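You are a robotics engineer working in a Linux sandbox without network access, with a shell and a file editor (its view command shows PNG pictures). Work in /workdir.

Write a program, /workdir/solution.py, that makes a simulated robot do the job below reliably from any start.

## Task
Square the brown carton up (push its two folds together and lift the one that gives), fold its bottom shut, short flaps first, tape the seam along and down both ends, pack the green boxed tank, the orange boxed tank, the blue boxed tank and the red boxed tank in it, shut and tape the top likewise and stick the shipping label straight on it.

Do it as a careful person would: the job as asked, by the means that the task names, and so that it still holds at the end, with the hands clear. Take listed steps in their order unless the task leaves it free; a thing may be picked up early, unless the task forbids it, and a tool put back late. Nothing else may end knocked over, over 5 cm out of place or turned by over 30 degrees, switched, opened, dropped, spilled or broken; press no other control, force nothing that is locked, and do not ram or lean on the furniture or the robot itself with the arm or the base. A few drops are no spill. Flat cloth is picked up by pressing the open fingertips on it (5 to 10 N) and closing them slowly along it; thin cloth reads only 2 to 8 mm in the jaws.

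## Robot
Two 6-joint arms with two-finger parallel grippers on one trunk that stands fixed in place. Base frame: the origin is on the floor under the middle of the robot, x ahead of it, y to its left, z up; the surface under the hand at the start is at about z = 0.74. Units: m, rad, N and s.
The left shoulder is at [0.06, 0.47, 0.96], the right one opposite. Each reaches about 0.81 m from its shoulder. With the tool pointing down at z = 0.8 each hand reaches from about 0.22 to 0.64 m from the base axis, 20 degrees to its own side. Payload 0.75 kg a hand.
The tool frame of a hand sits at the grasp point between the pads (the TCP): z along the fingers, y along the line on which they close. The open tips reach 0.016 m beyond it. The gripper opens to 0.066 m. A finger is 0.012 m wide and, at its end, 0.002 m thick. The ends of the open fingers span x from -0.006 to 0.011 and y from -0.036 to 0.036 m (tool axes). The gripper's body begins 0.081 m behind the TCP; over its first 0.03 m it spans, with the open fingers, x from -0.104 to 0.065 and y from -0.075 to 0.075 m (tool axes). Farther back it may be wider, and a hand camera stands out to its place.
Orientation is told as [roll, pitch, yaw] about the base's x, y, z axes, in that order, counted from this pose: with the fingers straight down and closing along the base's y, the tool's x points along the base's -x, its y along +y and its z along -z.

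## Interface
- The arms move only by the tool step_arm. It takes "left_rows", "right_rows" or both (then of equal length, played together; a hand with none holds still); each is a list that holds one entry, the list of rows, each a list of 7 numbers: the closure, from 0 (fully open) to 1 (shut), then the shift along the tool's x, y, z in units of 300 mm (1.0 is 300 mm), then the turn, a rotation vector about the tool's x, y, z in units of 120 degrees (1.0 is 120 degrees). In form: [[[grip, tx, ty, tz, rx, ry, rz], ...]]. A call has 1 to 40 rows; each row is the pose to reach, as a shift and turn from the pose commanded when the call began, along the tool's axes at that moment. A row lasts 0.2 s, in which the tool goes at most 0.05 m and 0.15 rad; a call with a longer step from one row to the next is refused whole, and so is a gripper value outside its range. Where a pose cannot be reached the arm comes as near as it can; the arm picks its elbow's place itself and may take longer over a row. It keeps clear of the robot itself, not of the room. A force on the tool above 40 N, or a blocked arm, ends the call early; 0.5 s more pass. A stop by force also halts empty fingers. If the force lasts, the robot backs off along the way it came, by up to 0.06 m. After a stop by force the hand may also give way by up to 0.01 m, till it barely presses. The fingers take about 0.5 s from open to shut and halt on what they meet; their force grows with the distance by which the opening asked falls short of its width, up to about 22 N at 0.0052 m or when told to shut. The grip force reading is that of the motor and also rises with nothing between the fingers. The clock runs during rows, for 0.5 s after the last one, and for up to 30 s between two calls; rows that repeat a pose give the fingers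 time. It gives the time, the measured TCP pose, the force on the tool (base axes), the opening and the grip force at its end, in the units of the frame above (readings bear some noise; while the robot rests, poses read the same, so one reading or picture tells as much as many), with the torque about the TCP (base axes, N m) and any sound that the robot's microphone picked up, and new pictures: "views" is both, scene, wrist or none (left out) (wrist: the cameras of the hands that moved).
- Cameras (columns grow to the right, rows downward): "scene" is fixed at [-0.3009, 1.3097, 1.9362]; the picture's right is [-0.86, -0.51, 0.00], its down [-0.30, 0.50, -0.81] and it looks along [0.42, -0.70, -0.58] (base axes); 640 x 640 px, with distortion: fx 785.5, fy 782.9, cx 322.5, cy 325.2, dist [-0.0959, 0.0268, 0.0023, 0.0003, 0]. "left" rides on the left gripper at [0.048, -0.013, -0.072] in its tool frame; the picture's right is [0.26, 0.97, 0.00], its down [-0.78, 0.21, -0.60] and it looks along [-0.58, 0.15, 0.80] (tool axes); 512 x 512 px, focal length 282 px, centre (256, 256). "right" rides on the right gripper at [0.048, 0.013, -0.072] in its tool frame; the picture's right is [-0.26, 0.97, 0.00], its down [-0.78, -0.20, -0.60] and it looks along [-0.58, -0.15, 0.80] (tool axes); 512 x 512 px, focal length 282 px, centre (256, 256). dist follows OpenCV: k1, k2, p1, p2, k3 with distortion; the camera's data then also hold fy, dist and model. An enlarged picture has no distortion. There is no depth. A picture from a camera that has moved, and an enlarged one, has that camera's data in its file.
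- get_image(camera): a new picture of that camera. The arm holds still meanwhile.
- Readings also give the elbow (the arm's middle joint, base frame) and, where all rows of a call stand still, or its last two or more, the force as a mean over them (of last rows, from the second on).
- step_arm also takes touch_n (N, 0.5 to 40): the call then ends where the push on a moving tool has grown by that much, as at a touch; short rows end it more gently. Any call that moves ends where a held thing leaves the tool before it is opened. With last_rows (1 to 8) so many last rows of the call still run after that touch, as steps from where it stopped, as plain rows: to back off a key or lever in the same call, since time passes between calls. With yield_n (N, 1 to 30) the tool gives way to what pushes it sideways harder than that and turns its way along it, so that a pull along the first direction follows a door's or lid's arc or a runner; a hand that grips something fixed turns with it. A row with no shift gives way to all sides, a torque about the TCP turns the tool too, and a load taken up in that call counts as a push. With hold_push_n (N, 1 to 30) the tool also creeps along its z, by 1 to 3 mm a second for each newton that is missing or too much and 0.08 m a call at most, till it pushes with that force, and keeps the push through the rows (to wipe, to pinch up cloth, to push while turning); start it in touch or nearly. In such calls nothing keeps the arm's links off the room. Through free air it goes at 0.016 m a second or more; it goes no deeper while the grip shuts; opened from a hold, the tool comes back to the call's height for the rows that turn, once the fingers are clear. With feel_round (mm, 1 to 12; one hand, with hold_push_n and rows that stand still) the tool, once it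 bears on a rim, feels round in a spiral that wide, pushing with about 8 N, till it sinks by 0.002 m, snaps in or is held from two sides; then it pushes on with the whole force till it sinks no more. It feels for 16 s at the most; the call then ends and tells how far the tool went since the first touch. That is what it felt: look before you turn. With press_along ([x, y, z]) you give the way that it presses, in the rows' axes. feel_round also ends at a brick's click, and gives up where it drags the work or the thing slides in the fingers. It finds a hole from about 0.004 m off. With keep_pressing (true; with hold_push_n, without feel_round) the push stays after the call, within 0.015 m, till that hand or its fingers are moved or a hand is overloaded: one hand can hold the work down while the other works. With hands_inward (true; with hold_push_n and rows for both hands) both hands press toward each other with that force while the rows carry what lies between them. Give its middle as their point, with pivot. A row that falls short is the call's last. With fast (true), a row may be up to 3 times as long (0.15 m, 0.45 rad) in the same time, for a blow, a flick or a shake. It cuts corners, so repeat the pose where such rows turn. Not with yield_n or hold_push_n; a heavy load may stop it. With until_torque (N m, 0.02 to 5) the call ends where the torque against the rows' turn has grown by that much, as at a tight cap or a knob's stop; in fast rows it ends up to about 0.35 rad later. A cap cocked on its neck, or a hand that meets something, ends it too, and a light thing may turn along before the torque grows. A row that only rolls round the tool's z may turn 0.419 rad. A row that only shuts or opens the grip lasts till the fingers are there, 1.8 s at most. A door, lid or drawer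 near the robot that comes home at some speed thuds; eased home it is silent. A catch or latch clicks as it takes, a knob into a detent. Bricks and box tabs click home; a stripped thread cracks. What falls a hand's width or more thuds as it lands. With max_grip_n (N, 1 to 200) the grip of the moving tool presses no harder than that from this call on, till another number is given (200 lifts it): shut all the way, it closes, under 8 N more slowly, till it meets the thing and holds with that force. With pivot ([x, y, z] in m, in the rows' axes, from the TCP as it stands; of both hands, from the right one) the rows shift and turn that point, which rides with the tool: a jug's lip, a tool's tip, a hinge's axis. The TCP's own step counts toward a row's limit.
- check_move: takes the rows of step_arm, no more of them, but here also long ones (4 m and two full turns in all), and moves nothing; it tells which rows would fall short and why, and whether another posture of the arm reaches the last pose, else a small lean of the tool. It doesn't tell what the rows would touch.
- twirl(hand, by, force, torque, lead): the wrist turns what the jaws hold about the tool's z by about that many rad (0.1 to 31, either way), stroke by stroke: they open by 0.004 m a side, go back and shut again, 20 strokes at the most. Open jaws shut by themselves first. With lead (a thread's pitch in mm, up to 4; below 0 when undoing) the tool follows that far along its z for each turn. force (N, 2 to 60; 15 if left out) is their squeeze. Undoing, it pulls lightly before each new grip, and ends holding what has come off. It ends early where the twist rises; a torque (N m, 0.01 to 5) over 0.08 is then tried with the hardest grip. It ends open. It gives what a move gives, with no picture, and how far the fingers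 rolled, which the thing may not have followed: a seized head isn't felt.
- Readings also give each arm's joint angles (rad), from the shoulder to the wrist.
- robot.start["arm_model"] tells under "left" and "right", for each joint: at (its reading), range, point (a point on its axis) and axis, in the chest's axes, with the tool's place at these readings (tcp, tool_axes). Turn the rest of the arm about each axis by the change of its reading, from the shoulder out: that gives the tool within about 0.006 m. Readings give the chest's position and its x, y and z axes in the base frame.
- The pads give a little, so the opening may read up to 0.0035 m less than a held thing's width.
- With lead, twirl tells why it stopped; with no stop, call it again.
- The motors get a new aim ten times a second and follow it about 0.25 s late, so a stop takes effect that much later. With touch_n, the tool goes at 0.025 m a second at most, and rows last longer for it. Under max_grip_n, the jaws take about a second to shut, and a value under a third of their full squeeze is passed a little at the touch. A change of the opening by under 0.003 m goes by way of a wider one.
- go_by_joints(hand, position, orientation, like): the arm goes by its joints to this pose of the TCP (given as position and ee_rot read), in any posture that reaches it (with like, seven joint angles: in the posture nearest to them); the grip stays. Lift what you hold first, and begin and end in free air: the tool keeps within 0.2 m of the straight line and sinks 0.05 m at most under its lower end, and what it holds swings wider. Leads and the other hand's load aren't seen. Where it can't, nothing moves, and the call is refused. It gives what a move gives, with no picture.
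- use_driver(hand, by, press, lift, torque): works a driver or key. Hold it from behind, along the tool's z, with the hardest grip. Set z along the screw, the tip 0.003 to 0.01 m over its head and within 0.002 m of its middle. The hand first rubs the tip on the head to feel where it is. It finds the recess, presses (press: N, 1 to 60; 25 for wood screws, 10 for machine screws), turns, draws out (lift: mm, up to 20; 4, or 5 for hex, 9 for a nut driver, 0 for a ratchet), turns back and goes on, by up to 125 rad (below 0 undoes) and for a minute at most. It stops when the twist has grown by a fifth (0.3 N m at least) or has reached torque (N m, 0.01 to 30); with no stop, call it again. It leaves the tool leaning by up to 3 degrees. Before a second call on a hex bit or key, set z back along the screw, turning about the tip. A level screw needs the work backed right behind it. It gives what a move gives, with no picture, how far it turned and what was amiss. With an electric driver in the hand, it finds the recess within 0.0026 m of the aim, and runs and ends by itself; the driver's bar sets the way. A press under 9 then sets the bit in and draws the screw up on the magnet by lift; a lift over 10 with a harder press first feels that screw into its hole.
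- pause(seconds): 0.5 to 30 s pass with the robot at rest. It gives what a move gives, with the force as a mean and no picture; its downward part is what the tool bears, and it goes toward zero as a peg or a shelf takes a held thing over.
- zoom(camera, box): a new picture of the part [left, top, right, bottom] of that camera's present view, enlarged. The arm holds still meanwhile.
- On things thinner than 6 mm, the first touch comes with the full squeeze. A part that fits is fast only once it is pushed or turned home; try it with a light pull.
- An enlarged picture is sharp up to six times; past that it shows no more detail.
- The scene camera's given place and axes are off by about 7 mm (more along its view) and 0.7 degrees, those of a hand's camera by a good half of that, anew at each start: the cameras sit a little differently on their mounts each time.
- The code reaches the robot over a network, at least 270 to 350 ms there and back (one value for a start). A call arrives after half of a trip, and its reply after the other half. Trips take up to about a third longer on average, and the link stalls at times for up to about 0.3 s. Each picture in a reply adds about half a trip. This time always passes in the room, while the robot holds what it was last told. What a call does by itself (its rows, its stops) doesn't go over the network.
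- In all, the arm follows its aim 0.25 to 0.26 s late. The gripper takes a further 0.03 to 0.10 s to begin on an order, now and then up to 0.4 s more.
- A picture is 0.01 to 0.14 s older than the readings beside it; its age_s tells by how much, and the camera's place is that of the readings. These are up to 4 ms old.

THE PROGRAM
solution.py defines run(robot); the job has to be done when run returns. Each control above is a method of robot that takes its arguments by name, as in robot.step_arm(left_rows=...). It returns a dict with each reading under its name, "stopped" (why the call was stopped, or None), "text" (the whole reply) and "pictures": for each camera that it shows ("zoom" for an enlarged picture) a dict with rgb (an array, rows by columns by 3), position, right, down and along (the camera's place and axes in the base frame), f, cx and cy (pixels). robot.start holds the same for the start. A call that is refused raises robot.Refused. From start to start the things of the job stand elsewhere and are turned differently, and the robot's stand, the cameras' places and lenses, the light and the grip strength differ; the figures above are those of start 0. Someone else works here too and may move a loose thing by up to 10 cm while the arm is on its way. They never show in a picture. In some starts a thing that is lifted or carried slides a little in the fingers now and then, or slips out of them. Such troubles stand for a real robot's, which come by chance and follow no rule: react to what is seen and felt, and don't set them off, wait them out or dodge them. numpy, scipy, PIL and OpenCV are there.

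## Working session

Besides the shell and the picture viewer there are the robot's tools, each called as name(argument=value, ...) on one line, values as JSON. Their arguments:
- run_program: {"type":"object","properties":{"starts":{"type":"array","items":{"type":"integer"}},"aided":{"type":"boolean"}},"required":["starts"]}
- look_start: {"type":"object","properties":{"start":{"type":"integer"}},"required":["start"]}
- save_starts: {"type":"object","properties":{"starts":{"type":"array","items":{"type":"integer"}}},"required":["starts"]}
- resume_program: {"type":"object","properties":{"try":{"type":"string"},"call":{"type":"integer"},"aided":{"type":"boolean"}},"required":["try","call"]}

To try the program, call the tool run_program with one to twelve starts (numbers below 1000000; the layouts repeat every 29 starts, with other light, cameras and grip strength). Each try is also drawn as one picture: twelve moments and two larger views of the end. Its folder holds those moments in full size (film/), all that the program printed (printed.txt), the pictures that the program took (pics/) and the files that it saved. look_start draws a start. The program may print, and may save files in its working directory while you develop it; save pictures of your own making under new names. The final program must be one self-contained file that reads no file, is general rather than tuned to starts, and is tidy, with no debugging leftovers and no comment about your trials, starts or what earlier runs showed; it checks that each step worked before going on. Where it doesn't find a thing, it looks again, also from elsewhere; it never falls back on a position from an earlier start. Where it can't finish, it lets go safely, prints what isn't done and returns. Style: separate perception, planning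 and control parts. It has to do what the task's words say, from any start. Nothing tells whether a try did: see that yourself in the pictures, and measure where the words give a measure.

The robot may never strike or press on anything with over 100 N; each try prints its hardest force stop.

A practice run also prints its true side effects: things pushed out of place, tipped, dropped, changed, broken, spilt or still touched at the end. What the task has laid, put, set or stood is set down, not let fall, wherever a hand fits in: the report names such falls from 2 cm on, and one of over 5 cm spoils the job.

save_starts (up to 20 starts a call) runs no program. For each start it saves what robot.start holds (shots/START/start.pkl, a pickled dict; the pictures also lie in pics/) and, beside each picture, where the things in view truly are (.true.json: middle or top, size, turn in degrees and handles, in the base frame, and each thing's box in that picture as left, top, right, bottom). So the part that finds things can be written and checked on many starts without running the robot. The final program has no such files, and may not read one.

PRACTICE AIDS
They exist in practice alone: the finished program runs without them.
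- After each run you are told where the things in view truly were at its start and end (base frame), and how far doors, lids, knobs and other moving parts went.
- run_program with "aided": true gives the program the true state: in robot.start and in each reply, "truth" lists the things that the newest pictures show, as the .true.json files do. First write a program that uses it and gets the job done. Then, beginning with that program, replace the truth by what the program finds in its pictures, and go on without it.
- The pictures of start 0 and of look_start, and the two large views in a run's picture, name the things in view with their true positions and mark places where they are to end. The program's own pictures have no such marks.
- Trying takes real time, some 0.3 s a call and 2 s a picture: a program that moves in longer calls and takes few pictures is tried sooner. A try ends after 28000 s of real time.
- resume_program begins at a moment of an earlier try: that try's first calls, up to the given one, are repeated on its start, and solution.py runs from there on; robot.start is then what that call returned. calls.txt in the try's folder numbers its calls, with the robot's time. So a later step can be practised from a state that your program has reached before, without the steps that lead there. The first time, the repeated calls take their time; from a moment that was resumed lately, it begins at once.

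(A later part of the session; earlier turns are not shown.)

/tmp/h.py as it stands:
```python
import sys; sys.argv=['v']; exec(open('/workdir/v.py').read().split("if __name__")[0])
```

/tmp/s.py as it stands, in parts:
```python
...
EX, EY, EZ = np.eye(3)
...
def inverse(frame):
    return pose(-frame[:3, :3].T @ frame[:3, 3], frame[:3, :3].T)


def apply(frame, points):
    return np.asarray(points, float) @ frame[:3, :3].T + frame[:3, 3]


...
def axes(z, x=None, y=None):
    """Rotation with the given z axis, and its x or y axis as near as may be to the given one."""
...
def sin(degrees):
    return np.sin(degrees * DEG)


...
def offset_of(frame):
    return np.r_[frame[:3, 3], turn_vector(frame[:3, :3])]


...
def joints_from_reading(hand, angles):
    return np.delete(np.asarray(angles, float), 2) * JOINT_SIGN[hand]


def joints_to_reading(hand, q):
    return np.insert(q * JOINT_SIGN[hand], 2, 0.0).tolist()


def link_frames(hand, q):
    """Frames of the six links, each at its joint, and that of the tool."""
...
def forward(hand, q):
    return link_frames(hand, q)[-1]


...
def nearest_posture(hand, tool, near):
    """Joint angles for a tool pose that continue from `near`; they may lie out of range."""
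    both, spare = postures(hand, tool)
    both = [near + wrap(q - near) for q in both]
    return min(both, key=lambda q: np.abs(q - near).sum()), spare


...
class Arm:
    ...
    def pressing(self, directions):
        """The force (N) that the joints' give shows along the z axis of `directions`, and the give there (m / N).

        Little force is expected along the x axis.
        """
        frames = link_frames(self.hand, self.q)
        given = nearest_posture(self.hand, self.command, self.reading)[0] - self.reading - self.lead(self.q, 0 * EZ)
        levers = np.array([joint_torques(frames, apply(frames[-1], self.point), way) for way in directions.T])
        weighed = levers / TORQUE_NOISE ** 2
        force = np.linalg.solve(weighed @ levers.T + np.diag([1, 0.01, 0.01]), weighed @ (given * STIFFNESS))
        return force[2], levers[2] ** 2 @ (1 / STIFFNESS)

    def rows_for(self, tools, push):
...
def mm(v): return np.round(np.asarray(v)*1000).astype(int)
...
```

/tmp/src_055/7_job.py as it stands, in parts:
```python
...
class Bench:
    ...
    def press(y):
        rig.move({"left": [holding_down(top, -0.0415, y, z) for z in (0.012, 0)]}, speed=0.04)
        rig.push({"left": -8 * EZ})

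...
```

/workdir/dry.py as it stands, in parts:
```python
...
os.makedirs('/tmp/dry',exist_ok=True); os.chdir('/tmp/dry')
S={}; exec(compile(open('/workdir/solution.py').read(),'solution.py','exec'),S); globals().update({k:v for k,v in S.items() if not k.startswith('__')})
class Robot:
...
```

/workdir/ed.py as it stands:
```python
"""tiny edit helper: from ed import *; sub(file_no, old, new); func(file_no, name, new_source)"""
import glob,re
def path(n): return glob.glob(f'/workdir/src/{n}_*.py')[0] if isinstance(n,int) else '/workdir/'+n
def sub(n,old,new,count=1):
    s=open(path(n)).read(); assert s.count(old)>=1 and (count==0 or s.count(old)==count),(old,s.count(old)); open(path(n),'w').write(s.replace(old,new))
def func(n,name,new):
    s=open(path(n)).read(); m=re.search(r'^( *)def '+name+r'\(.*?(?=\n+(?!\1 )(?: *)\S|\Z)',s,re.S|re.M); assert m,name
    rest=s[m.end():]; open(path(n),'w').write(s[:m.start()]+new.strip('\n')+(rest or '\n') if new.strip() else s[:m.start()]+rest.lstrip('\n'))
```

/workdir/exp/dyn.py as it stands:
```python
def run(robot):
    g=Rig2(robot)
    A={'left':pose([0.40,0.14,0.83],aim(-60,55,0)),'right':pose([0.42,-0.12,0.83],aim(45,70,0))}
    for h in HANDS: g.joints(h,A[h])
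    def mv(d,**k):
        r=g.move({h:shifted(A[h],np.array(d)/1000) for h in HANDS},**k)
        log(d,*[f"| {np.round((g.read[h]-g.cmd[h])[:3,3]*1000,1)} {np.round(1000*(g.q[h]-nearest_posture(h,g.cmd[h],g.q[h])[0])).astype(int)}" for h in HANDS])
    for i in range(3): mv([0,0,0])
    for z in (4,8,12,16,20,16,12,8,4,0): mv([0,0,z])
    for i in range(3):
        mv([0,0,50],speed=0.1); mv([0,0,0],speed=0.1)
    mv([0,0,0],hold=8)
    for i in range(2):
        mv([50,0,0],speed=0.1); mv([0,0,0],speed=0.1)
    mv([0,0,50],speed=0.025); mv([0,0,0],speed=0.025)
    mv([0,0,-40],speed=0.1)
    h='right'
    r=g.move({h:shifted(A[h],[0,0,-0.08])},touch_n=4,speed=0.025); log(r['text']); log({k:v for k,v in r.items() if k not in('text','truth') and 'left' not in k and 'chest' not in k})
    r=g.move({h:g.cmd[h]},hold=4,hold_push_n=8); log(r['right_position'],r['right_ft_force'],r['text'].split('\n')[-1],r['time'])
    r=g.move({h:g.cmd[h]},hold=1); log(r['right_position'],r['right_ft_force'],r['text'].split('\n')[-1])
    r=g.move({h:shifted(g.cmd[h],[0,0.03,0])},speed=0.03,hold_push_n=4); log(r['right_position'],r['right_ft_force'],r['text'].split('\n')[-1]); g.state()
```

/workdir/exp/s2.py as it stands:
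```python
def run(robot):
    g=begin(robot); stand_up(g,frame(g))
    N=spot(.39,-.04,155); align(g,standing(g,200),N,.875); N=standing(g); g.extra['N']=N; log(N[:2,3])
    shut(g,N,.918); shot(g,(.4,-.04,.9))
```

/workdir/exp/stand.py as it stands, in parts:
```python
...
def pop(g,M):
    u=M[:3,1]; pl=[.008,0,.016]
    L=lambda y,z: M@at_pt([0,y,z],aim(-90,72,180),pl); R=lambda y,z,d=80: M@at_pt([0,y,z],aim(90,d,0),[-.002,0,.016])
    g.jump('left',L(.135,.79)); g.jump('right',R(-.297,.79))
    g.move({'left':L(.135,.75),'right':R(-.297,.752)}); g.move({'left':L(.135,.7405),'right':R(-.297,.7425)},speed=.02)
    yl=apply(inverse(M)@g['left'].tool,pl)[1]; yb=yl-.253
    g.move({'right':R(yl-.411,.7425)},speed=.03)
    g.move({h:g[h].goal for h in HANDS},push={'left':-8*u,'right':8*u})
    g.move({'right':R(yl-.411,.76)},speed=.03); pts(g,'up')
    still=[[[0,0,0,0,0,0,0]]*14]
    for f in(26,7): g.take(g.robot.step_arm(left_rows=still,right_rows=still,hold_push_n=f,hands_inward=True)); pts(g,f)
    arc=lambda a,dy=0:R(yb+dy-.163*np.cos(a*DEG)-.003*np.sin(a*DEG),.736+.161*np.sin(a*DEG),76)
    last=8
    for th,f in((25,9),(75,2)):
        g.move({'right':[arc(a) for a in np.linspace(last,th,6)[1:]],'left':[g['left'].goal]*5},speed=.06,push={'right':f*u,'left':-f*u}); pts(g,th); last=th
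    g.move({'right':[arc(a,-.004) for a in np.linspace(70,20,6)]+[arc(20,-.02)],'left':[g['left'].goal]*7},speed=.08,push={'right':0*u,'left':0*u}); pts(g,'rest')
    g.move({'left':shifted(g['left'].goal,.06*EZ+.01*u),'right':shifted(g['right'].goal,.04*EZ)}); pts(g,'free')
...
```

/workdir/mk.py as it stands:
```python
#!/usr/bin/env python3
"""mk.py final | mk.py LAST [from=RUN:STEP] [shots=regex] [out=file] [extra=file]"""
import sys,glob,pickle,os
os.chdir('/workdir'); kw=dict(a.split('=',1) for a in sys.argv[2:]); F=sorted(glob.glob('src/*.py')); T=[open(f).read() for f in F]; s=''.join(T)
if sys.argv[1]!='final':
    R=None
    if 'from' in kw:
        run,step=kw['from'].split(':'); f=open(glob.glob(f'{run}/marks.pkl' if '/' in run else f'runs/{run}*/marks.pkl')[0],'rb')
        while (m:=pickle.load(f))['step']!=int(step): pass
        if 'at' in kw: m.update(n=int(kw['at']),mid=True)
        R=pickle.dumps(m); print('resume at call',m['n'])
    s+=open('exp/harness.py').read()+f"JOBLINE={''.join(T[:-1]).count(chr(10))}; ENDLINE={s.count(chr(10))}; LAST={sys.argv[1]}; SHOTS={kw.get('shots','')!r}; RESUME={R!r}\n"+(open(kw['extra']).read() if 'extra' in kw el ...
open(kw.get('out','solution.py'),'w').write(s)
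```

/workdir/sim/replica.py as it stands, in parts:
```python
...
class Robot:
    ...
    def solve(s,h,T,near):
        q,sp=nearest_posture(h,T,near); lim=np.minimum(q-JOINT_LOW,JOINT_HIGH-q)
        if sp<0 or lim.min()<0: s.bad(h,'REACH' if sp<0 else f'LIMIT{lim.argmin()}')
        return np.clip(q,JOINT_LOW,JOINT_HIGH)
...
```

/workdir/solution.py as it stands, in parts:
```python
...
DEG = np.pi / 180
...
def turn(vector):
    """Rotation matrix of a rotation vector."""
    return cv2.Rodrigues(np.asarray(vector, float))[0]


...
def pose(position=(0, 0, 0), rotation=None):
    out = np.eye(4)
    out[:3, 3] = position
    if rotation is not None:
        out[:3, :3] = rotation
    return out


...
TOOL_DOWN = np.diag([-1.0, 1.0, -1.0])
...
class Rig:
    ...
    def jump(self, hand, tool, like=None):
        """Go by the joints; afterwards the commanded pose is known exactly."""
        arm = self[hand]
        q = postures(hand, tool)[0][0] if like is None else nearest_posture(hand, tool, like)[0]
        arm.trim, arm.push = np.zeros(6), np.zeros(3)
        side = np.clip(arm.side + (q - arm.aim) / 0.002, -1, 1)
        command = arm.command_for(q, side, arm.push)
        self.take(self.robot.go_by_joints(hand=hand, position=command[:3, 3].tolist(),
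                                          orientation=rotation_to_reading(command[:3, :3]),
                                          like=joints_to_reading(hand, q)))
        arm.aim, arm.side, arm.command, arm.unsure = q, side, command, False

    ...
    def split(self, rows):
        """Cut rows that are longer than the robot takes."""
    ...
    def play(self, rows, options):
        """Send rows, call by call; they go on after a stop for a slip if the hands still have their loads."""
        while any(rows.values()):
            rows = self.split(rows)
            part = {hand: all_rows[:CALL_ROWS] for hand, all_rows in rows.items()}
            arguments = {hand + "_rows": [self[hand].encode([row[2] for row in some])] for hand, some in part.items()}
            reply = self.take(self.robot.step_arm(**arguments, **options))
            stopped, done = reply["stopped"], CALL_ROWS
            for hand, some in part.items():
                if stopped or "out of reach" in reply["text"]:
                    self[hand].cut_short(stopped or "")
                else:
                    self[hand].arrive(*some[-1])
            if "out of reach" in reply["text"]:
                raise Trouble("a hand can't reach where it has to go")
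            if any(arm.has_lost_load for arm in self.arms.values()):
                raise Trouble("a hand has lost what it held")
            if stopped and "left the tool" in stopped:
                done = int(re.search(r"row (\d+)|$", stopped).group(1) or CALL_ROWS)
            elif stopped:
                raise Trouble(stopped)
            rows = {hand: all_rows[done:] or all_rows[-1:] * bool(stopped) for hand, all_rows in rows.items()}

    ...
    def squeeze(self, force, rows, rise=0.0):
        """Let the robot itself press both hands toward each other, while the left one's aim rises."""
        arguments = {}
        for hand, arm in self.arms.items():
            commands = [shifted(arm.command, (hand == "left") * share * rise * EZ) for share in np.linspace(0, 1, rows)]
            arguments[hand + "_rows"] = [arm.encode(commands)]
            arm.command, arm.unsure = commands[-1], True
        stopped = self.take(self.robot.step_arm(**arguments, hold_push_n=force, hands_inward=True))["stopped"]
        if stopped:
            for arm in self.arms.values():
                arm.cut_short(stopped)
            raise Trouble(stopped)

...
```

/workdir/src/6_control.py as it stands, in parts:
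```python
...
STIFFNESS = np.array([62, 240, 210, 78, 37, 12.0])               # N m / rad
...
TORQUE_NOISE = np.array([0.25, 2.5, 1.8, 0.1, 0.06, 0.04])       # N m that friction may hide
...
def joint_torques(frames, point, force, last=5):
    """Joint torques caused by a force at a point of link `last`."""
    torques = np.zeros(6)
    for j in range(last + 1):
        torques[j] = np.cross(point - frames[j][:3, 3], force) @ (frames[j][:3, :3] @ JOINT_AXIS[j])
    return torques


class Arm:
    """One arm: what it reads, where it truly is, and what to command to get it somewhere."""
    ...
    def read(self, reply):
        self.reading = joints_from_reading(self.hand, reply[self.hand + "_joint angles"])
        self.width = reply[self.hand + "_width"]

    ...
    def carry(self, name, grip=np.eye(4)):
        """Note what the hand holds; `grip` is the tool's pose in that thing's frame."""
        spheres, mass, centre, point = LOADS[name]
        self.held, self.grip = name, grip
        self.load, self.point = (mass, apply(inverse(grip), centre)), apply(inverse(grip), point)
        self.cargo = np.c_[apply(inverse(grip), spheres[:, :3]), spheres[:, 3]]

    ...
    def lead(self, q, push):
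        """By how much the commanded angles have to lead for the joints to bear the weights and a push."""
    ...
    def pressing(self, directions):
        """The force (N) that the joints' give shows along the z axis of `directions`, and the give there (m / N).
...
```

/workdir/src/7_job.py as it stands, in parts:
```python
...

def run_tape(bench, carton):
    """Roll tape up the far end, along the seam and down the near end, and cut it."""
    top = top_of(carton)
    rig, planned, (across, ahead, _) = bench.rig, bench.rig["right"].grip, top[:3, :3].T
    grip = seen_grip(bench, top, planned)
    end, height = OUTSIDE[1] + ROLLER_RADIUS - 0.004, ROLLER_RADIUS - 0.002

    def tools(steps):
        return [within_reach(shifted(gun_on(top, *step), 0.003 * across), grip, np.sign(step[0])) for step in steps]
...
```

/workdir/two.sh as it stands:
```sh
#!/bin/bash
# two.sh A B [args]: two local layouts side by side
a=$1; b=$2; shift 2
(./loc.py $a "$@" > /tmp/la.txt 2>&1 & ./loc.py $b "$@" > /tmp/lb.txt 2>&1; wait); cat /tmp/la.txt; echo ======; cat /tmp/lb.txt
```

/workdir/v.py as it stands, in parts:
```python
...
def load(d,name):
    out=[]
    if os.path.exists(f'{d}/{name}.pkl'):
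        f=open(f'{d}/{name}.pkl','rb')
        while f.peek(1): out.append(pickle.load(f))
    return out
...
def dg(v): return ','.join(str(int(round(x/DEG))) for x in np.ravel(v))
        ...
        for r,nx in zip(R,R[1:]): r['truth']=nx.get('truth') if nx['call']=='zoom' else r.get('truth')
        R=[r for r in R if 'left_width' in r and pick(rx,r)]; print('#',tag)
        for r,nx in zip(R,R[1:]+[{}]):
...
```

```bash
cd /workdir && cat > /tmp/c1.py <<'E'
exec(open('/tmp/h.py').read())
R=load('runs/062_start69','rec')
print(R[480].keys())
for r in R:
    if 474<=r['n']<=487 and 'left_width' in r:
        q=joints_from_reading('right',r['right_joint angles'])
        print(r['n'],dg(q),np.round(r['right_ft_force'],0), mm(r['right_position']), r['text'][:200].replace('\n',' ') if 'text' in r else '')
E
python3 /tmp/c1.py; tail -50 runs/062_start69/felt.txt | head -22
```

```text
dict_keys(['stopped', 'text', 'time', 'left_position', 'left_ee_rot', 'left_ft_force', 'left_wrist_torque', 'left_width', 'left_grasp_force', 'left_joint angles', 'left_elbow', 'right_position', 'right_ee_rot', 'right_ft_force', 'right_wrist_torque', 'right_width', 'right_grasp_force', 'right_joint angles', 'right_elbow', "right joints allow a turn about the tool's z of", 'chest position', 'chest axes', 'truth', 'n', 'call', 'args', 'wall', 'who', 'zero', 'carton', 'grip'])
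474 3,40,84,82,61,-64 [12. -4. -9.] 603,-268,913 time: 1019.9 left_position: [0.3421, -0.0067, 0.8608] left_ee_rot: [0.03, -0.492, -0.775] left_ft_force: [-4.7, 6.8, 23.1] left_wrist_torque: [-0.03, 0.38, -0.2] left_width: 0.0388 left_grasp_force: 0
475 34,3,109,41,10,-58 [ 6.  4. -3.] 482,-155,1052 time: 1025.8 left_position: [0.3422, -0.0068, 0.8607] left_ee_rot: [0.028, -0.494, -0.773] left_ft_force: [-3.3, 6.9, 23.2] left_wrist_torque: [-0.04, 0.3, -0.16] left_width: 0.0388 left_grasp_force: 
476 39,2,111,17,4,-38 [3. 1. 4.] 464,-137,1052 time: 1027.5 left_position: [0.3423, -0.0068, 0.8607] left_ee_rot: [0.028, -0.494, -0.773] left_ft_force: [-3.6, 5.9, 21.2] left_wrist_torque: [0.02, 0.28, -0.11] left_width: 0.0388 left_grasp_force: 
477 43,1,112,-16,3,-2 [3. 2. 5.] 444,-118,1055 time: 1029.1 left_position: [0.3423, -0.0068, 0.8607] left_ee_rot: [0.028, -0.494, -0.773] left_ft_force: [-2.9, 6.7, 21.9] left_wrist_torque: [-0.04, 0.31, -0.16] left_width: 0.0388 left_grasp_force:
478 43,1,112,-15,2,-3 [3. 3. 7.] 443,-115,1055 time: 1031.2 left_position: [0.3424, -0.0069, 0.8606] left_ee_rot: [0.028, -0.496, -0.771] left_ft_force: [-4.2, 6.0, 23.1] left_wrist_torque: [-0.07, 0.32, -0.14] left_width: 0.0388 left_grasp_force:
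479 43,1,113,-20,1,0 [2. 2. 7.] 442,-114,1055 time: 1033.8 left_position: [0.3424, -0.0069, 0.8606] left_ee_rot: [0.028, -0.496, -0.771] left_ft_force: [-4.2, 6.6, 23.7] left_wrist_torque: [-0.09, 0.27, -0.16] left_width: 0.0388 left_grasp_force:
480 49,0,114,-65,5,49 [2. 2. 6.] 409,-92,1050 time: 1035.9 left_position: [0.3424, -0.0069, 0.8606] left_ee_rot: [0.028, -0.496, -0.771] left_ft_force: [-3.0, 5.6, 21.1] left_wrist_torque: [-0.07, 0.27, -0.13] left_width: 0.0388 left_grasp_force:
481 49,1,114,-80,4,64 [-1. -1. 11.] 408,-90,1044 time: 1038.4 left_position: [0.3425, -0.0069, 0.8606] left_ee_rot: [0.026, -0.495, -0.771] left_ft_force: [-3.4, 6.5, 22.1] left_wrist_torque: [-0.12, 0.27, -0.14] left_width: 0.0388 left_grasp_force:
482 49,0,116,-85,4,68 [3. 1. 8.] 406,-96,1042 time: 1040.9 left_position: [0.3425, -0.007, 0.8606] left_ee_rot: [0.026, -0.495, -0.771] left_ft_force: [-3.0, 6.1, 22.5] left_wrist_torque: [-0.08, 0.24, -0.14] left_width: 0.0389 left_grasp_force: 
483 49,0,116,-85,4,69 [2. 2. 8.] 405,-96,1040 time: 1043.4 left_position: [0.3425, -0.007, 0.8606] left_ee_rot: [0.026, -0.495, -0.771] left_ft_force: [-3.4, 5.8, 21.1] left_wrist_torque: [-0.03, 0.21, -0.11] left_width: 0.0389 left_grasp_force: 
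484 49,1,115,-83,4,66 [ 0. -0.  8.] 407,-94,1038 time: 1045.8 left_position: [0.3425, -0.007, 0.8606] left_ee_rot: [0.026, -0.495, -0.771] left_ft_force: [-3.5, 5.3, 22.7] left_wrist_torque: [-0.08, 0.29, -0.11] left_width: 0.0389 left_grasp_force: 
485 49,1,116,-80,3,63 [3. 1. 7.] 406,-96,1037 time: 1048.3 left_position: [0.3425, -0.0071, 0.8606] left_ee_rot: [0.026, -0.495, -0.771] left_ft_force: [-4.2, 5.9, 21.8] left_wrist_torque: [-0.06, 0.26, -0.11] left_width: 0.0389 left_grasp_force:
486 49,1,115,-82,4,65 [2. 0. 6.] 408,-95,1035 time: 1050.7 left_position: [0.3425, -0.0071, 0.8606] left_ee_rot: [0.026, -0.495, -0.771] left_ft_force: [-3.0, 5.5, 21.8] left_wrist_torque: [-0.05, 0.2, -0.12] left_width: 0.0389 left_grasp_force: 
487 49,1,116,-84,4,68 [1. 0. 8.] 407,-94,1034 time: 1053.2 left_position: [0.3422, -0.0061, 0.9303] left_ee_rot: [0.014, -0.525, -0.761] left_ft_force: [0.7, -0.4, -2.9] left_wrist_torque: [-0.07, -0.01, 0.04] left_width: 0.0398 left_grasp_force:
425,6.1,-2,-8,7
425,7.3,-1,-8,6
425,7.5,-3,-9,4
432,4.1,3,-1,1
432,3.9,-1,-9,3
432,5.7,-4,-8,7
432,6.3,-6,-9,7
432,7.2,-5,-8,6
432,6.9,-4,-5,4
435,3.7,2,-5,-3
435,3.8,6,-6,-4
435,4.2,7,-7,-4
435,4.2,8,-6,-4
423,5.0,3,7,-2
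423,4.0,4,1,-6
423,4.0,4,1,-7
423,3.7,4,-1,-7
425,5.1,2,-1,-1
425,3.4,1,-3,5
425,3.5,-1,-3,9
425,5.1,-6,-6,14
425,-4.3,-5,-4,17
```

```bash
cd /workdir && cat > /tmp/c2.py <<'E'
exec(open('/tmp/h.py').read())
import pickle
out=[]
for d in sorted(glob.glob('runs/06[012]_start*')):
    R=load(d,'rec'); cmd=None
    src=open(d+'/solution.py').read().split('\n')
    for r in R:
        if 'left_width' not in r: continue
        a=r['args']
        if r['call']=='go_by_joints' and a['hand']=='right':
            cmd=pose(a['position'],Rotation.from_euler('xyz',a['orientation']).as_matrix()@TOOL_DOWN)
        elif r['call']=='step_arm' and 'right_rows' in a and cmd is not None:
            row=np.array(a['right_rows'][0][-1][1:])*np.repeat([.3,120*DEG],3)
            cmd=cmd@pose(row[:3],turn(row[3:]))
            if r['stopped'] or 'hold_push_n' in a: cmd=None
            elif r['who'].startswith('run_tape') and r.get('grip') is not None and 'left_rows' not in a:
                out.append(dict(d=d[5:],n=r['n'],who=r['who'],cmd=cmd,reading=joints_from_reading('right',r['right_joint angles']),zero=r['zero']['right'],grip=r['grip'],carton=r['carton'],ft=np.array(r['right_ft_force'])))
pickle.dump(out,open('/tmp/press.pkl','wb'))
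from collections import Counter
print(len(out),Counter((o['d'][:3],o['who']) for o in out))
E
python3 /tmp/c2.py; grep -n "roll(" old/src_062/7_job.py | cut -c1-60
```

```text
1390 Counter({('060', 'run_tape:411'): 143, ('061', 'run_tape:424'): 117, ('060', 'run_tape:404'): 116, ('062', 'run_tape:432'): 114, ('060', 'run_tape:406'): 99, ('060', 'run_tape:414'): 90, ('062', 'run_tape:425'): 82, ('061', 'run_tape:415'): 80, ('062', 'run_tape:423'): 80, ('061', 'run_tape:417'): 77, ('061', 'run_tape:427'): 69, ('062', 'run_tape:435'): 65, ('060', 'run_tape:401'): 22, ('060', 'run_tape:405'): 22, ('060', 'run_tape:413'): 19, ('060', 'run_tape:415'): 19, ('060', 'run_tape:416'): 19, ('061', 'run_tape:412'): 16, ('061', 'run_tape:416'): 16, ('061', 'run_tape:426'): 16, ('061', 'run_tape:428'): 16, ('061', 'run_tape:429'): 16, ('062', 'run_tape:420'): 16, ('062', 'run_tape:424'): 16, ('062', 'run_tape:434'): 15, ('062', 'run_tape:436'): 15, ('062', 'run_tape:437'): 15})
416:    def roll(way, force, steps, run_out=()):
423:    roll(ahead, 4.3, [(-end, z, 143) for z in (-0.055, -
425:    roll(-EZ, 6, [(y, height, 79) for y in (-0.109, -0.0
432:    roll(-EZ, 6, [(y, height, handle) for y, handle in (
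435:    roll(-ahead, 4.3, [(end, z, np.interp(top[2, 3] + z,
481:    bench.flaps = np.roll(bench.flaps, 4)
```

```bash
cd /workdir && cat > /tmp/c3.py <<'E'
exec(open('/tmp/h.py').read())
exec(open('src/5_plans.py').read()) if 'LOADS' not in globals() else None
exec(open('src/6_control.py').read())
O=[o for o in pickle.load(open('/tmp/press.pkl','rb')) if (o['d'][:3],o['who'][-3:]) in(('060','406'),('060','411'),('061','417'),('061','424'),('062','425'),('062','432'))]
def mk(o):
    a=Arm('right',{'right_joint angles':joints_to_reading('right',o['reading']),'right_width':.022}); a.zero=o['zero']; a.carry('gun',o['grip']); a.command=o['cmd']; return a
def new(self,directions):
    frames = link_frames(self.hand, self.q)
    given = nearest_posture(self.hand, self.command, self.reading)[0] - self.reading - self.lead(self.q, 0 * EZ)
    levers = np.array([joint_torques(frames, apply(frames[-1], self.point), way) for way in directions.T])
    return given
rows=[]
for o in O:
    a=mk(o); D=axes(-EZ,x=o['carton'][:3,0]); f=a.pressing(D)[0]; g=new(a,D)
    dp=offset_of(inverse(forward('right',a.reading))@a.command)
    rows.append((a.q[4]/DEG,f,o['ft'][2],o['d'],o['n'],np.round(g/DEG,1),mm(dp[:3]),np.round(dp[3:]/DEG,1)))
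q=np.abs([r[0] for r in rows]); f=np.array([r[1] for r in rows]); ft=np.array([r[2] for r in rows])
for lo,hi in((0,3),(3,6),(6,9),(9,12),(12,16),(16,25),(25,90)):
    m=(q>=lo)&(q<hi); print(lo,hi,m.sum(),np.round([f[m].mean(),f[m].std(),ft[m].mean(),ft[m].std(),np.corrcoef(f[m],ft[m])[0,1]],1) if m.sum()>1 else '')
for r in rows:
    if abs(r[0])<7: print(*[round(x,1) for x in r[:3]],*r[3:])
E
python3 /tmp/c3.py
```

```text
0 3 0 
3 6 4 [4.8 1.1 5.8 2.6 0.4]
6 9 16 [-7.6 16.   6.6  2.2 -0.3]
9 12 34 [5.4 1.4 4.7 2.1 0.7]
12 16 50 [5.6 2.5 3.7 3.9 0.7]
16 25 153 [5.8 2.3 4.9 2.9 0.4]
25 90 375 [5.6 2.  3.1 2.8 0.5]
5.4 4.1 1.3 062_start59 431 [ 0.3  0.4  1.1 -0.6  1.1  0.5] -6,2,-4 [-0.1 -0.8 -0.6]
5.0 6.4 7.4 062_start59 432 [ 1.1  1.7  1.2 -3.4  1.5  4.5] 5,9,3 [-0.5  0.9  0.1]
6.2 4.2 2.7 062_start59 433 [ 0.7  0.6  1.1 -0.6  0.8  1.3] -4,5,-3 [-0.4 -0.6 -0. ]
6.6 5.1 4.4 062_start69 476 [ 0.6  0.1  1.3 -2.9  1.1  3.2] -7,3,-6 [-0.1 -0.8 -0.3]
6.3 3.4 4.9 062_start69 477 [ 0.8  0.7  1.5 -4.9  1.   4.9] -2,6,-2 [-0.4 -0.4 -0.7]
5.3 3.5 7.0 062_start69 478 [  1.1   0.9   1.8 -12.2   1.1  12.3] 1,9,-1 [-0.5  0.1 -0.7]
3.8 5.1 7.3 062_start69 479 [  1.1   1.1   2.1 -14.9   1.6  15.8] 6,11,0 [-0.9  1.  -0. ]
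6.5 -27.0 11.0 062_start69 481 [ 0.6  2.5  2.7 -6.2  0.4  6.5] 21,11,6 [-1.   2.4 -0.5]
6.7 -23.7 7.8 062_start69 482 [ 0.3  1.8  2.1 -3.3 -0.1  3.6] 12,7,3 [-0.9  1.3 -0.3]
6.8 -18.7 7.7 062_start69 483 [ 0.3  1.6  2.  -2.4 -0.3  3. ] 10,7,2 [-0.9  1.  -0.1]
6.5 -27.9 7.6 062_start69 484 [ 0.5  1.7  2.2 -4.8  0.1  5.4] 11,8,3 [-0.8  1.2 -0.1]
6.4 -36.1 6.9 062_start69 485 [ 0.6  1.4  2.2 -7.9  0.3  8.6] 8,7,1 [-0.6  0.7 -0.1]
6.7 -31.7 5.5 062_start69 486 [ 0.6  1.7  1.8 -5.6  0.   6.2] 7,8,2 [-0.9  0.6 -0.1]
```

```bash
cd /workdir && cat >> /tmp/c3.py <<'E'
print('----')
def p2(self,directions,drop):
    frames = link_frames(self.hand, self.q)
    given = nearest_posture(self.hand, self.command, self.reading)[0] - self.reading - self.lead(self.q, 0 * EZ)
    levers = np.array([joint_torques(frames, apply(frames[-1], self.point), way) for way in directions.T])
    noise=TORQUE_NOISE+drop
    weighed = levers / noise ** 2
    force = np.linalg.solve(weighed @ levers.T + np.diag([1, 0.01, 0.01]), weighed @ (given * STIFFNESS))
    return force[2]
rows=[]
for o in O:
    a=mk(o); D=axes(-EZ,x=o['carton'][:3,0]); s=abs(np.sin(a.reading[4]))
    rows.append((a.reading[4]/DEG,o['ft'][2],a.pressing(D)[0],p2(a,D,np.array([0,0,0,99,0,99])),p2(a,D,np.array([0,0,0,99,99,99])),o['d'],o['n']))
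A=np.array([r[:5] for r in rows]); q=np.abs(A[:,0])
for lo,hi in((0,6),(6,9),(9,12),(12,16),(16,25),(25,90)):
    m=(q>=lo)&(q<hi); print(lo,hi,m.sum(),*[np.round([A[m,k].mean(),A[m,k].std(),np.corrcoef(A[m,k],A[m,1])[0,1]],1) for k in(2,3,4)])
for r in rows:
    if abs(r[0])<6: print(*[round(x,1) for x in r[:5]],*r[5:])
E
python3 /tmp/c3.py | sed -n '/----/,$p'
```

```text
----
0 6 13 [-10.9  16.   -0.5] [9.9 4.5 0.7] [11.8  3.5  0.9]
6 9 12 [5.7 1.2 0.5] [5.7 1.  0.4] [7.1 1.4 0.8]
9 12 22 [5.8 1.5 0.7] [6.2 2.2 0.6] [7.8 2.4 0.9]
12 16 48 [5.5 2.5 0.7] [6.4 2.6 0.7] [6.9 3.4 0.9]
16 25 150 [5.8 2.3 0.4] [6.6 2.3 0.4] [7.1 2.7 0.9]
25 90 387 [5.6 2.  0.5] [5.8 2.3 0.5] [6.4 2.2 0.9]
5.9 1.3 4.1 3.9 5.9 062_start59 431
5.5 7.4 6.4 9.3 10.2 062_start59 432
3.7 4.4 5.1 3.5 5.8 062_start69 476
3.4 4.9 3.4 4.6 8.5 062_start69 477
2.4 7.0 3.5 5.1 10.3 062_start69 478
0.9 7.3 5.1 7.2 12.0 062_start69 479
4.6 5.8 -4.3 9.8 13.3 062_start69 480
3.6 11.0 -27.0 18.1 18.8 062_start69 481
3.8 7.8 -23.7 13.7 14.5 062_start69 482
3.9 7.7 -18.7 12.5 13.6 062_start69 483
3.6 7.6 -27.9 14.2 14.4 062_start69 484
3.5 6.9 -36.1 14.0 13.6 062_start69 485
3.8 5.5 -31.7 12.9 12.6 062_start69 486
```

```bash
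cd /workdir && PYTHONPATH=. python3 - <<'E'
from ed import *
sub(6,"""        weighed = levers / TORQUE_NOISE ** 2
""","""        weighed = levers / TORQUE_NOISE ** 2
        if abs(self.reading[4]) < 0.12:     # the two rolls of a nearly straight wrist can't be told apart
            weighed[:, [3, 5]] = 0
""")
E
./mk.py 8 out=/tmp/s.py; time ./two.sh 17 6 q=4; cat src/5_plans.py | sed -n '/^def tank_grip/,/^def label_place/p'
```

```text
seen 818s [409 -65] 138 [2 90 90 90 90 90 90 90 90] | seen 834s [407 -66] 137 [2 90 90 90 90 90 90 90 90] | seen 888s [407 -67] 138 [2 90 90 90 90 90 90 90 90] | FAIL 382 Trouble("the label isn't straight on the carton") stick_label:694 892s
TIGHT 519l.s=12 520l.s=12 267l.q2=6 369r.s=12 370r.s=12 371r.s=12 428r.s=11 673l.far=19 673l.q2=7 674l.far=20 674l.q2=7 679l.far=18 679l.q2=7
CONTACTS left.finger1~table@60.3-61.9 right.finger1~table@60.4-61.9 left.finger0~table@89.5-90.6 carton.front-bottom~right.cam@190.1-197.9 carton~gun.roller@275.8-775.5 carton~gun.plate2@282.1-777.6 carton~gun.roll@325.8-780.7 left.finger0~tank.green@456.1-543.6 left.finger1~tank.green@456.1-473.5 carton~tank.green@472.6-891.8 left.finger0~tank.orange@486.8-509.8 left.finger1~tank.orange@486.8-572.0 tank.green~tank.orange@501.6-504.0 carton~tank.orange@507.1-891.8 left.finger0~tank.blue@522.0-571.9 left.finger1~tank.blue@522.0-542.5 tank.blue~tank.orange@536.4-537.6 carton~tank.blue@541.7-891.8 left.finger0~tank.red@555.5-570.8 left.finger1~tank.red@555.5-570.8 carton~tank.red@570.1-891.8 carton.back-top~left.bracket@587.1-595.4
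MOVED carton 204 gun 4 green 442 orange 398 blue 369 red 467
sim 892s wall 134s
======
seen 822s [409 -65] 138 [2 90 90 90 90 90 90 90 90] | seen 839s [407 -66] 137 [2 90 90 90 90 90 90 90 90] | seen 892s [407 -67] 138 [2 90 90 90 90 90 90 90 90] | FAIL 383 Trouble("the label isn't straight on the carton") stick_label:694 896s
TIGHT 267l.q2=6 428r.s=11 673l.far=18 673l.q2=7 674l.far=19 674l.q2=7 679l.far=17 679l.q2=7
CONTACTS left.finger1~table@60.7-62.3 right.finger1~table@60.8-62.3 left.finger0~table@89.9-91.1 carton.front-bottom~right.cam@191.6-199.3 feeder~gun.roller@257.4-714.3 carton~gun.roller@277.3-778.5 carton~gun.plate2@283.5-780.6 carton~gun.roll@327.5-783.7 left.finger0~tank.green@458.5-546.4 left.finger1~tank.green@458.5-475.8 carton~tank.green@474.5-896.2 left.finger0~tank.orange@490.0-512.7 left.finger1~tank.orange@490.0-576.4 tank.green~tank.orange@505.1-507.0 carton~tank.orange@510.5-896.2 left.finger0~tank.blue@524.4-576.3 left.finger1~tank.blue@524.4-546.7 tank.blue~tank.orange@539.2-540.3 carton~tank.blue@544.6-896.2 left.finger0~tank.red@559.7-575.3 left.finger1~tank.red@559.7-575.3 carton~tank.red@574.5-896.2 carton.back-top~left.bracket@591.5-599.9
MOVED carton 245 green 501 orange 487 blue 371 red 457 label 7
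sim 896s wall 128s
def tank_grip(lean=28, cant=0):
    """The tool in a tank's frame: leaning along it, so that the hand fits between the long flaps. Canted, it reaches further."""
    return tip_at((0.027, 0, TANK[2] / 2 - 0.016 - 0.015 * sin(abs(cant))), turn(cant * DEG * EX) @ pointing(0, 90 - lean))


def plan_tank_grasp(tank, blocks):
    """The pose in which the left hand takes a tank best, from either end, with its lean and cant."""
    def plan(half, lean, cant):
        tool = tank @ pose(rotation=turn(half * np.pi * EZ)) @ tank_grip(lean, cant)
        way = [shifted(tool, 0.07 * EZ), tool]
        return (min(comfort("left", way), 0.13) + 10 * min(clearance("left", way, FULL_OPENING, blocks), 0.005)
                - 0.005 * abs(lean - 28) - 0.1 * bool(cant) - 0.001 * abs(cant)), tool, lean, cant
    return best_of(plan, (0, 1), (28, 22, 34, 16, 10), (0, -12, 12, -24, 24))


def plan_set_down(start, corner, blocks):
    """A free place for a tank, as far left as the table's near left corner allows."""
    places = np.array([pose((x, y, start[2, 3]), rotation) for rotation in (turn(yaw * DEG * EZ) for yaw in range(-120, 60, 15))
                       for x in corner[0] + np.arange(0.04, 0.32, 0.01) for y in np.arange(start[1, 3], corner[1], 0.01)])
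    footprint = np.array([(x, y, 0, 1) for x in np.linspace(-0.075, 0.075, 9) for y in np.linspace(-0.046, 0.046, 5)])
    points = (places @ footprint.T).transpose(0, 2, 1)[..., :3]
    low, high = points.min(axis=1), points.max(axis=1)
    free = (gaps_to(points, 0.004, blocks).min(axis=1) > 0) & (low[:, 0] > corner[0]) & (high[:, 1] < corner[1] + 0.025)
    free &= low[:, 1] > (footprint @ start.T)[:, 1].min() + 0.008
    cost = 0.1 * np.linalg.norm(places[:, :3, 3] - start[:3, 3], axis=1) - low[:, 1]
    for place in places[free][np.argsort(cost[free])[:200]]:
        tools = [shifted(place @ tank_grip(), z * EZ) for z in (0.07, 0)]
        if comfort("left", tools) > 0.2 and clearance("left", tools, FULL_OPENING, blocks) > 0:
            return place
    return start


def inside_long_flaps(carton, xs, z):
    """The shut fingers of both hands behind their long flaps, so far from the seam and so high over the hinges."""
    return {hand: carton @ tip_at((side * x, 0, LONG_HINGE + z), pointing(90 + 90 * side, 70, 180))
            for (hand, side), x in zip(SIDE.items(), xs)}


def in_carton(carton, grip, y, height, dip=62):
    """The left hand holding a tank across the carton, so high over its floor."""
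    tool = pose(rotation=pointing(180, dip))
    corners = apply(tool @ inverse(grip), box(-TANK / 2, TANK / 2))
    return carton @ shifted(tool, (-0.0125 - corners[:, 0].mean(), y, height - SHORT_HINGE - corners[:, 2].min()))


def pinch(label, x, z, pitch, swing):
    """The right jaws at the free end of a label, one over the other."""
    return label @ pose((x, 0, z), turn(EY * pitch * DEG)) @ tip_at(np.zeros(3), pointing(swing, 0, -90))


def drooping(label):
    """The pose that a label takes when it is held by its end."""
    return label @ about(-0.05 * EX, 13 * DEG * EY)


def label_place(top):
real	2m14.275s
user	4m20.492s
sys	0m0.506s
```

```bash
cd /workdir && cat loc.py two.sh; grep -n "tanks" sim/replica.py; grep -n "BERTHS\|NEAREST_TANK" src/*.py | head; cat /tmp/b3.py
```

```text
#!/usr/bin/env python3
"""loc.py [layout] [key=value..]: run /tmp/s.py on the local replica (folder /tmp/L<layout>); t=1,2,3 draws those times; v=az,el,span"""
import sys,os,time,traceback,pickle; sys.path.insert(0,'/workdir/sim')
os.environ['OMP_NUM_THREADS']=os.environ['OPENBLAS_NUM_THREADS']='1'
import replica,numpy as np
kw=dict(a.split('=') for a in sys.argv[1:] if '=' in a); pos=[a for a in sys.argv[1:] if '=' not in a]
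times=kw.pop('t',None); views=kw.pop('v','20,35,0.8'); cols=int(kw.pop('cols',4)); px=int(kw.pop('n',330)); quiet=kw.pop('q',None); src=kw.pop('src','/tmp/s.py'); at=eval(kw.pop('c','(.42,0,.86)'))
d=f'/tmp/L{pos[0]}'+kw.pop('d',''); os.makedirs(d,exist_ok=True); os.chdir(d)
r=replica.Robot(int(pos[0]),**{k:eval(v) for k,v in kw.items()}); t0=time.time()
if 'show' in pos: r.frames=pickle.load(open('frames.pkl','rb'))
else:
    S={'LOCAL':True,'SIM':r}; exec(compile(open(src).read(),src,'exec'),S); exec(compile(open('/workdir/sim/fake.py').read(),'fake','exec'),S)
    if S['RESUME']: r.restore(pickle.loads(S['RESUME'])['sim'])
    try: S['run'](r)
    except Exception: traceback.print_exc(limit=-3)
    print(*[l.strip() for l in open('log.txt')][-int(quiet or 200):],sep=' | ')
    print('TIGHT',*[f'{a}{b}.{c}={v:.0f}' for (a,b,c),v in S['TIGHT'].items()]); r.report(); print(f'sim {r.d.time:.0f}s wall {time.time()-t0:.0f}s'); pickle.dump(r.frames,open('frames.pkl','wb'))
if times:
    T=np.linspace(*eval(times.replace(':',','))) if ':' in times else eval('['+times+']')
    r.film(T,cols,px,views=[dict(zip(('az','el','span'),eval(v)),at=at) for v in views.split('/')])
#!/bin/bash
# two.sh A B [args]: two local layouts side by side
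a=$1; b=$2; shift 2
(./loc.py $a "$@" > /tmp/la.txt 2>&1 & ./loc.py $b "$@" > /tmp/lb.txt 2>&1; wait); cat /tmp/la.txt; echo ======; cat /tmp/lb.txt
50:        things=''.join(free('tank '+k,[*v[0][:2],.7611],v[1],box('tank.'+k,(-.0575,-.026,-.021),(.0575,.026,.021),f'mass=".08" rgba="{cols[k]}"')) for k,v in L['tanks'].items())
117:        out+=[one('boxed tank',k,s.body('tank '+k)) for k in s.L['tanks']]; out.append(one('shipping label','label',s.body('feeder')@pose([-.026,0,.0375],turn(-EZ*np.pi/2))))
src/5_plans.py:9:NEAREST_TANK = 0.19                # y from which on a tank leaves room for the carton at these spots
src/5_plans.py:10:BERTHS = ([-0.036], [0.034, -0.04, 0.038], [-0.027, 0.04, -0.037], [0.028])    # each tank's way along the carton's floor
src/5_plans.py:125:    return tank[1, 3] < NEAREST_TANK or gaps_to(fingers[None], 0, [block(-TANK / 2, TANK / 2, tank)]).min() < 0.004
src/7_job.py:562:    if any(further(paint)[1, 3] < NEAREST_TANK for paint in chosen):
src/7_job.py:617:    for paint, berth in zip(TANK_PAINTS, BERTHS):
import sys; runs=sys.argv[1:]
exec(open('/tmp/h.py').read())
for run in runs:
  for d in sorted(glob.glob(f'runs/{run}*')):
    R=[r for r in load(d,'rec') if 'left_width' in r and r['who'].startswith(('stow_tank','sinks'))]
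    if not R: continue
    l0=R[0]['who']; o=[]; last=None
    for r in R+[R[0]]:
        if r['who']==l0 and last!=l0 and o:
            c=carton(T); N=inverse(spot((*c[0][:2],c[1]),c[0][2]))
            print(d[14:],*o,*[f"K{mm(p[1])}/{wrap(t['yaw']-c[1]-90,180):.0f}" for t in T if t['name']=='boxed tank' and np.linalg.norm((p:=apply(N,t['centre']))[:2])<.15]); o=[]
        p=apply(inverse(r['carton'])@tool(r,'left'),TIP); T=r['truth']
        if r['who']!=l0 and r['left_width']<.056: o+=['|']*(r['who']!=last)+[mm(p[2])+(f"({r['left_ft_force'][2]:.0f}N)" if r['left_ft_force'][2]>5 else '')]
        last=r['who']
```

```bash
cd /workdir && sed -n 28,52p sim/replica.py | cut -c1-260; python3 - <<'E'
import sys; sys.path.insert(0,'/workdir/sim')
import replica
print([k for k in vars(replica) if not k.startswith('_')][-20:])
E
```

```text
    m=lambda a:f'class="card" mass="{a*P["density"]}"'; out=box('carton.'+name,(0,-.003,-H),(L,0,H),m(L*2*H))
    for e,s in(('top',1),('bottom',-1)):
        out+=f'<body name="{name} {e}" pos="0 0 {s*H}"><joint name="{name} {e}" axis="{-s} 0 0" range="{P["flap_range"]}" stiffness="{P["kflap"]*L}" damping="{0.03*L}" frictionloss="{P["frf"]*L}" armature="2e-4" solreffriction="0.003 1" solimpfriction="0.9999 
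    return out+inner
def carton(T,P):
    hinge=lambda n,s:f'<joint name="{n}" axis="0 0 {s}" ref="{np.pi/2}" range="{2*DEG} {P["wall_max"]*DEG}" stiffness="{P["kwall"] if n=="w0" else 0}" frictionloss="{P["fr"]*.38 if n=="w0" else 0}" damping="0.004" armature="2e-4" solreffriction="0.003 1" solim
    R=turn(EZ*np.pi/2); nest=lambda n,j,s,L,inner:f'<body name="{n}" pos="{L} 0 0" quat="{Q(R)}">{hinge(j,s)}{inner}</body>'
    x=nest('left','w0',-1,.25,wall('left',.16,.047,nest('back','w1',1,.16,wall('back',.25,.0505,nest('right','w2',-1,.25,wall('right',.16,.047,'',P)),P)),P))
    return f'<body name="front" pos="{S(T[:3,3])}" quat="{Q(T[:3,:3])}"><freejoint/>'+wall('front',.25,.0505,x,P)+'</body>'
PARAMS=dict(density=0.52,kwall=0.35,kflap=1.5,fr=0.16,frf=0.55,keep=0.78,give=0.55,flap_range='-2.2 3.0',wall_max=135,mu=0.35,mu_card=0.4)
def layout(n):
    p=f'/workdir/sim/layouts.json'; return json.load(open(p))[str(n)]
class Robot:
    class Refused(Exception): pass
    def __init__(s,n=0,seed=0,noise=1.0,**over):
        P=s.P=dict(PARAMS,**over); L=s.L=layout(n); rng=s.rng=np.random.default_rng(seed); s.seed=seed; rx,ry=L['room']
        free=lambda name,c,yaw,g:f'<body name="{name}" pos="{S(c)}" quat="{Q(turn(EZ*yaw*DEG))}"><freejoint/>{g}</body>'
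        c,yaw=L['carton']; R=turn(EZ*(yaw+90)*DEG)@np.c_[EY,EZ,EX]; T=pose(np.array([c[0],c[1],.7431])-.125*R[:,0],R); th0=2*DEG
        if 'at' in P:   # x, y, yaw, turn about the long axis (0 lying, 90 bottom up, -90 upright), wall angle
            x,y,yaw,tip,th0=P['at']; th0*=DEG; R=turn(EZ*(yaw+90)*DEG)@turn(EY*tip*DEG)@np.c_[EY,EZ,EX]
            T=pose(np.array([x,y,{0:.7431,90:.8701,-90:.7936}[tip]])-.125*R[:,0]-(tip!=0)*.08*R[:,1],R)
        cols=dict(green='.2 .45 .15 1',orange='.9 .5 .1 1',blue='.1 .3 .7 1',red='.7 .15 .12 1')
        things=''.join(free('tank '+k,[*v[0][:2],.7611],v[1],box('tank.'+k,(-.0575,-.026,-.021),(.0575,.026,.021),f'mass=".08" rgba="{cols[k]}"')) for k,v in L['tanks'].items())
        things+=free('gun',[*L['gun'][0][:2],.7691],L['gun'][1],box('gun.handle',(-.1535,-.0295,-.015),(-.031,-.0075,.015),'mass=".06" rgba=".7 .1 .1 1"')+box('gun.plate',(-.041,-.04,-.029),(.08,.021,-.027),'mass=".05" rgba=".8 .8 .8 1"')+box('gun.plate2',(.08
        lc,ly=L['label']; d=heading((ly+90)*DEG)
['joint_room', 'follow', 'TOOL_DOWN', 'rotation_to_reading', 'rotation_from_reading', 'K', 'SAGK', 'PLAY', 'MASSES', 'MOUNT', 'MUF', 'S', 'Q', 'box', 'arm', 'wall', 'carton', 'PARAMS', 'layout', 'Robot']
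```

```bash
cd /workdir && python3 - <<'E'
import json,copy
L=json.load(open('sim/layouts.json'))
for k in('17','5','18'): print(k,L[k]['room'],{p:(v[0][:2],v[1]) for p,v in L[k]['tanks'].items()})
a=copy.deepcopy(L['17']); 
far=max(a['tanks'],key=lambda p:a['tanks'][p][0][0]); print(far)
a['tanks'][far]=[[0.63,0.22,0.76],65]
L['101']=a
json.dump(L,open('sim/layouts.json','w'))
E
cat > /tmp/p1.py <<'E'
BERTHS = ([-0.02], [0.0], [-0.027, 0.04, -0.037], [0.028])
E
./mk.py 5 out=/tmp/s.py; ./mk.py 5 out=/tmp/s2.py extra=/tmp/p1.py; (./loc.py 101 q=6 > /tmp/la.txt 2>&1 & ./loc.py 5 q=6 src=/tmp/s2.py > /tmp/lb.txt 2>&1; wait); cat /tmp/la.txt /tmp/lb.txt | cut -c1-900; ls -la runs/L_start101 2>&1 | head -2
```

```text
17 [0, 0] {'green': ([0.338, 0.277], -7.0), 'orange': ([0.332, 0.389], 172.0), 'blue': ([0.479, 0.264], -25.0), 'red': ([0.476, 0.402], 106.0)}
5 [0.0, 0.0] {'green': ([0.36, 0.294], -15.0), 'orange': ([0.354, 0.436], 13.0), 'blue': ([0.508, 0.273], -9.0), 'red': ([0.491, 0.422], 113.0)}
18 [0, -0.15] {'green': ([0.314, 0.117], 139), 'orange': ([0.35, 0.261], -52), 'blue': ([0.487, 0.116], 8), 'red': ([0.5, 0.227], -97)}
blue
Setback: the force on the tool passed its limit.
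seen 403s [415 -14] 178 [2 0 0 0 0 90 90 90 90] | seen 442s [412 -15] 178 [2 -34 0 -34 0 90 90 90 90] | seen 471s [413 -16] 179 [2 -33 0 -34 0 90 90 90 90] | SETBACK 209 the force on the tool passed its limit pack_tank:603 take_tank:528 grip_tank:509 travel:47 | seen 507s [415 -12] 178 [2 -33 0 -34 0 90 90 90 90] | FAIL 214 AttributeError("'NoneType' object has no attribute 'paint'") pack:618 pack_tank:607 shows_inside:560 <genexpr>:560 511s
TIGHT 509l.far=20 509l.q2=5 145l.far=11 607l.far=17
CONTACTS tank.blue~wall@0.0-0.0 left.finger1~table@40.3-41.9 right.finger1~table@40.4-41.9 left.finger0~table@69.3-70.5 carton.front-bottom~right.cam@169.0-177.5 carton~gun.roller@255.5-303.2 carton~gun.plate2@261.7-262.3 carton~gun.roll@305.9-308.4 left.finger0~tank.green@436.3-453.6 left.finger1~tank.green@436.3-453.6 carton~tank.green@452.8-511.4 left.finger0~tank.orange@466.8-489.6 left.finger1~tank.orange@466.8-488.6 tank.green~tank.orange@481.6-484.0 carton~tank.orange@487.1-511.4 leaflet~left.finger1@499.5-501.1
MOVED carton 173 gun 5 green 347 orange 418
sim 511s wall 68s
Setback: the tank doesn't go into the carton.
seen 440s [412 -15] 178 [2 -34 0 -34 0 90 90 90 90] | seen 470s [413 -16] 179 [2 -33 0 -34 0 90 90 90 90] | seen 526s [414 -16] 178 [2 -33 0 -34 0 90 90 90 90] | SETBACK 233 the tank doesn't go into the carton pack_tank:604 stow_tank:585 | seen 548s [413 -15] 178 [2 -33 0 -33 0 90 90 90 90] | FAIL 243 AttributeError("'NoneType' object has no attribute 'paint'") pack:618 pack_tank:607 shows_inside:560 <genexpr>:560 552s
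TIGHT 517l.s=12 532l.s=11
CONTACTS left.finger1~table@39.7-41.3 right.finger1~table@39.8-41.3 left.finger0~table@69.0-70.1 carton.front-bottom~right.cam@169.0-177.5 carton~gun.roller@254.9-300.8 carton~gun.plate2@261.1-261.7 carton~gun.roll@303.5-305.9 left.finger0~tank.green@434.7-452.2 left.finger1~tank.green@434.7-452.2 carton~tank.green@451.5-552.1 left.finger0~tank.orange@466.2-509.5 left.finger1~tank.orange@466.2-509.5 tank.green~tank.orange@478.8-552.1 left.finger1~tank.blue@521.9-544.5 left.finger0~tank.blue@521.9-544.5 tank.blue~tank.orange@531.1-532.5
MOVED carton 203 green 330 orange 471
sim 552s wall 71s
ls: cannot access 'runs/L_start101': No such file or directory
```

```bash
cd /workdir && python3 - <<'E'
import json,copy
L=json.load(open('sim/layouts.json'))
for k in L:
    if L[k]['room'][0]>.09: print(k,L[k]['room'],{p:(v[0][:2],v[1]) for p,v in L[k]['tanks'].items()})
E
```

```text
8 [0.1, -0.05] {'green': ([0.431, 0.225], 111.0), 'orange': ([0.407, 0.37], 93.0), 'blue': ([0.564, 0.234], 20.0), 'red': ([0.511, 0.363], -92.0)}
12 [0.1, 0] {'green': ([0.418, 0.271], 143.0), 'orange': ([0.49, 0.406], 14.0), 'blue': ([0.569, 0.293], -171.0), 'red': ([0.632, 0.414], 84.0)}
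```

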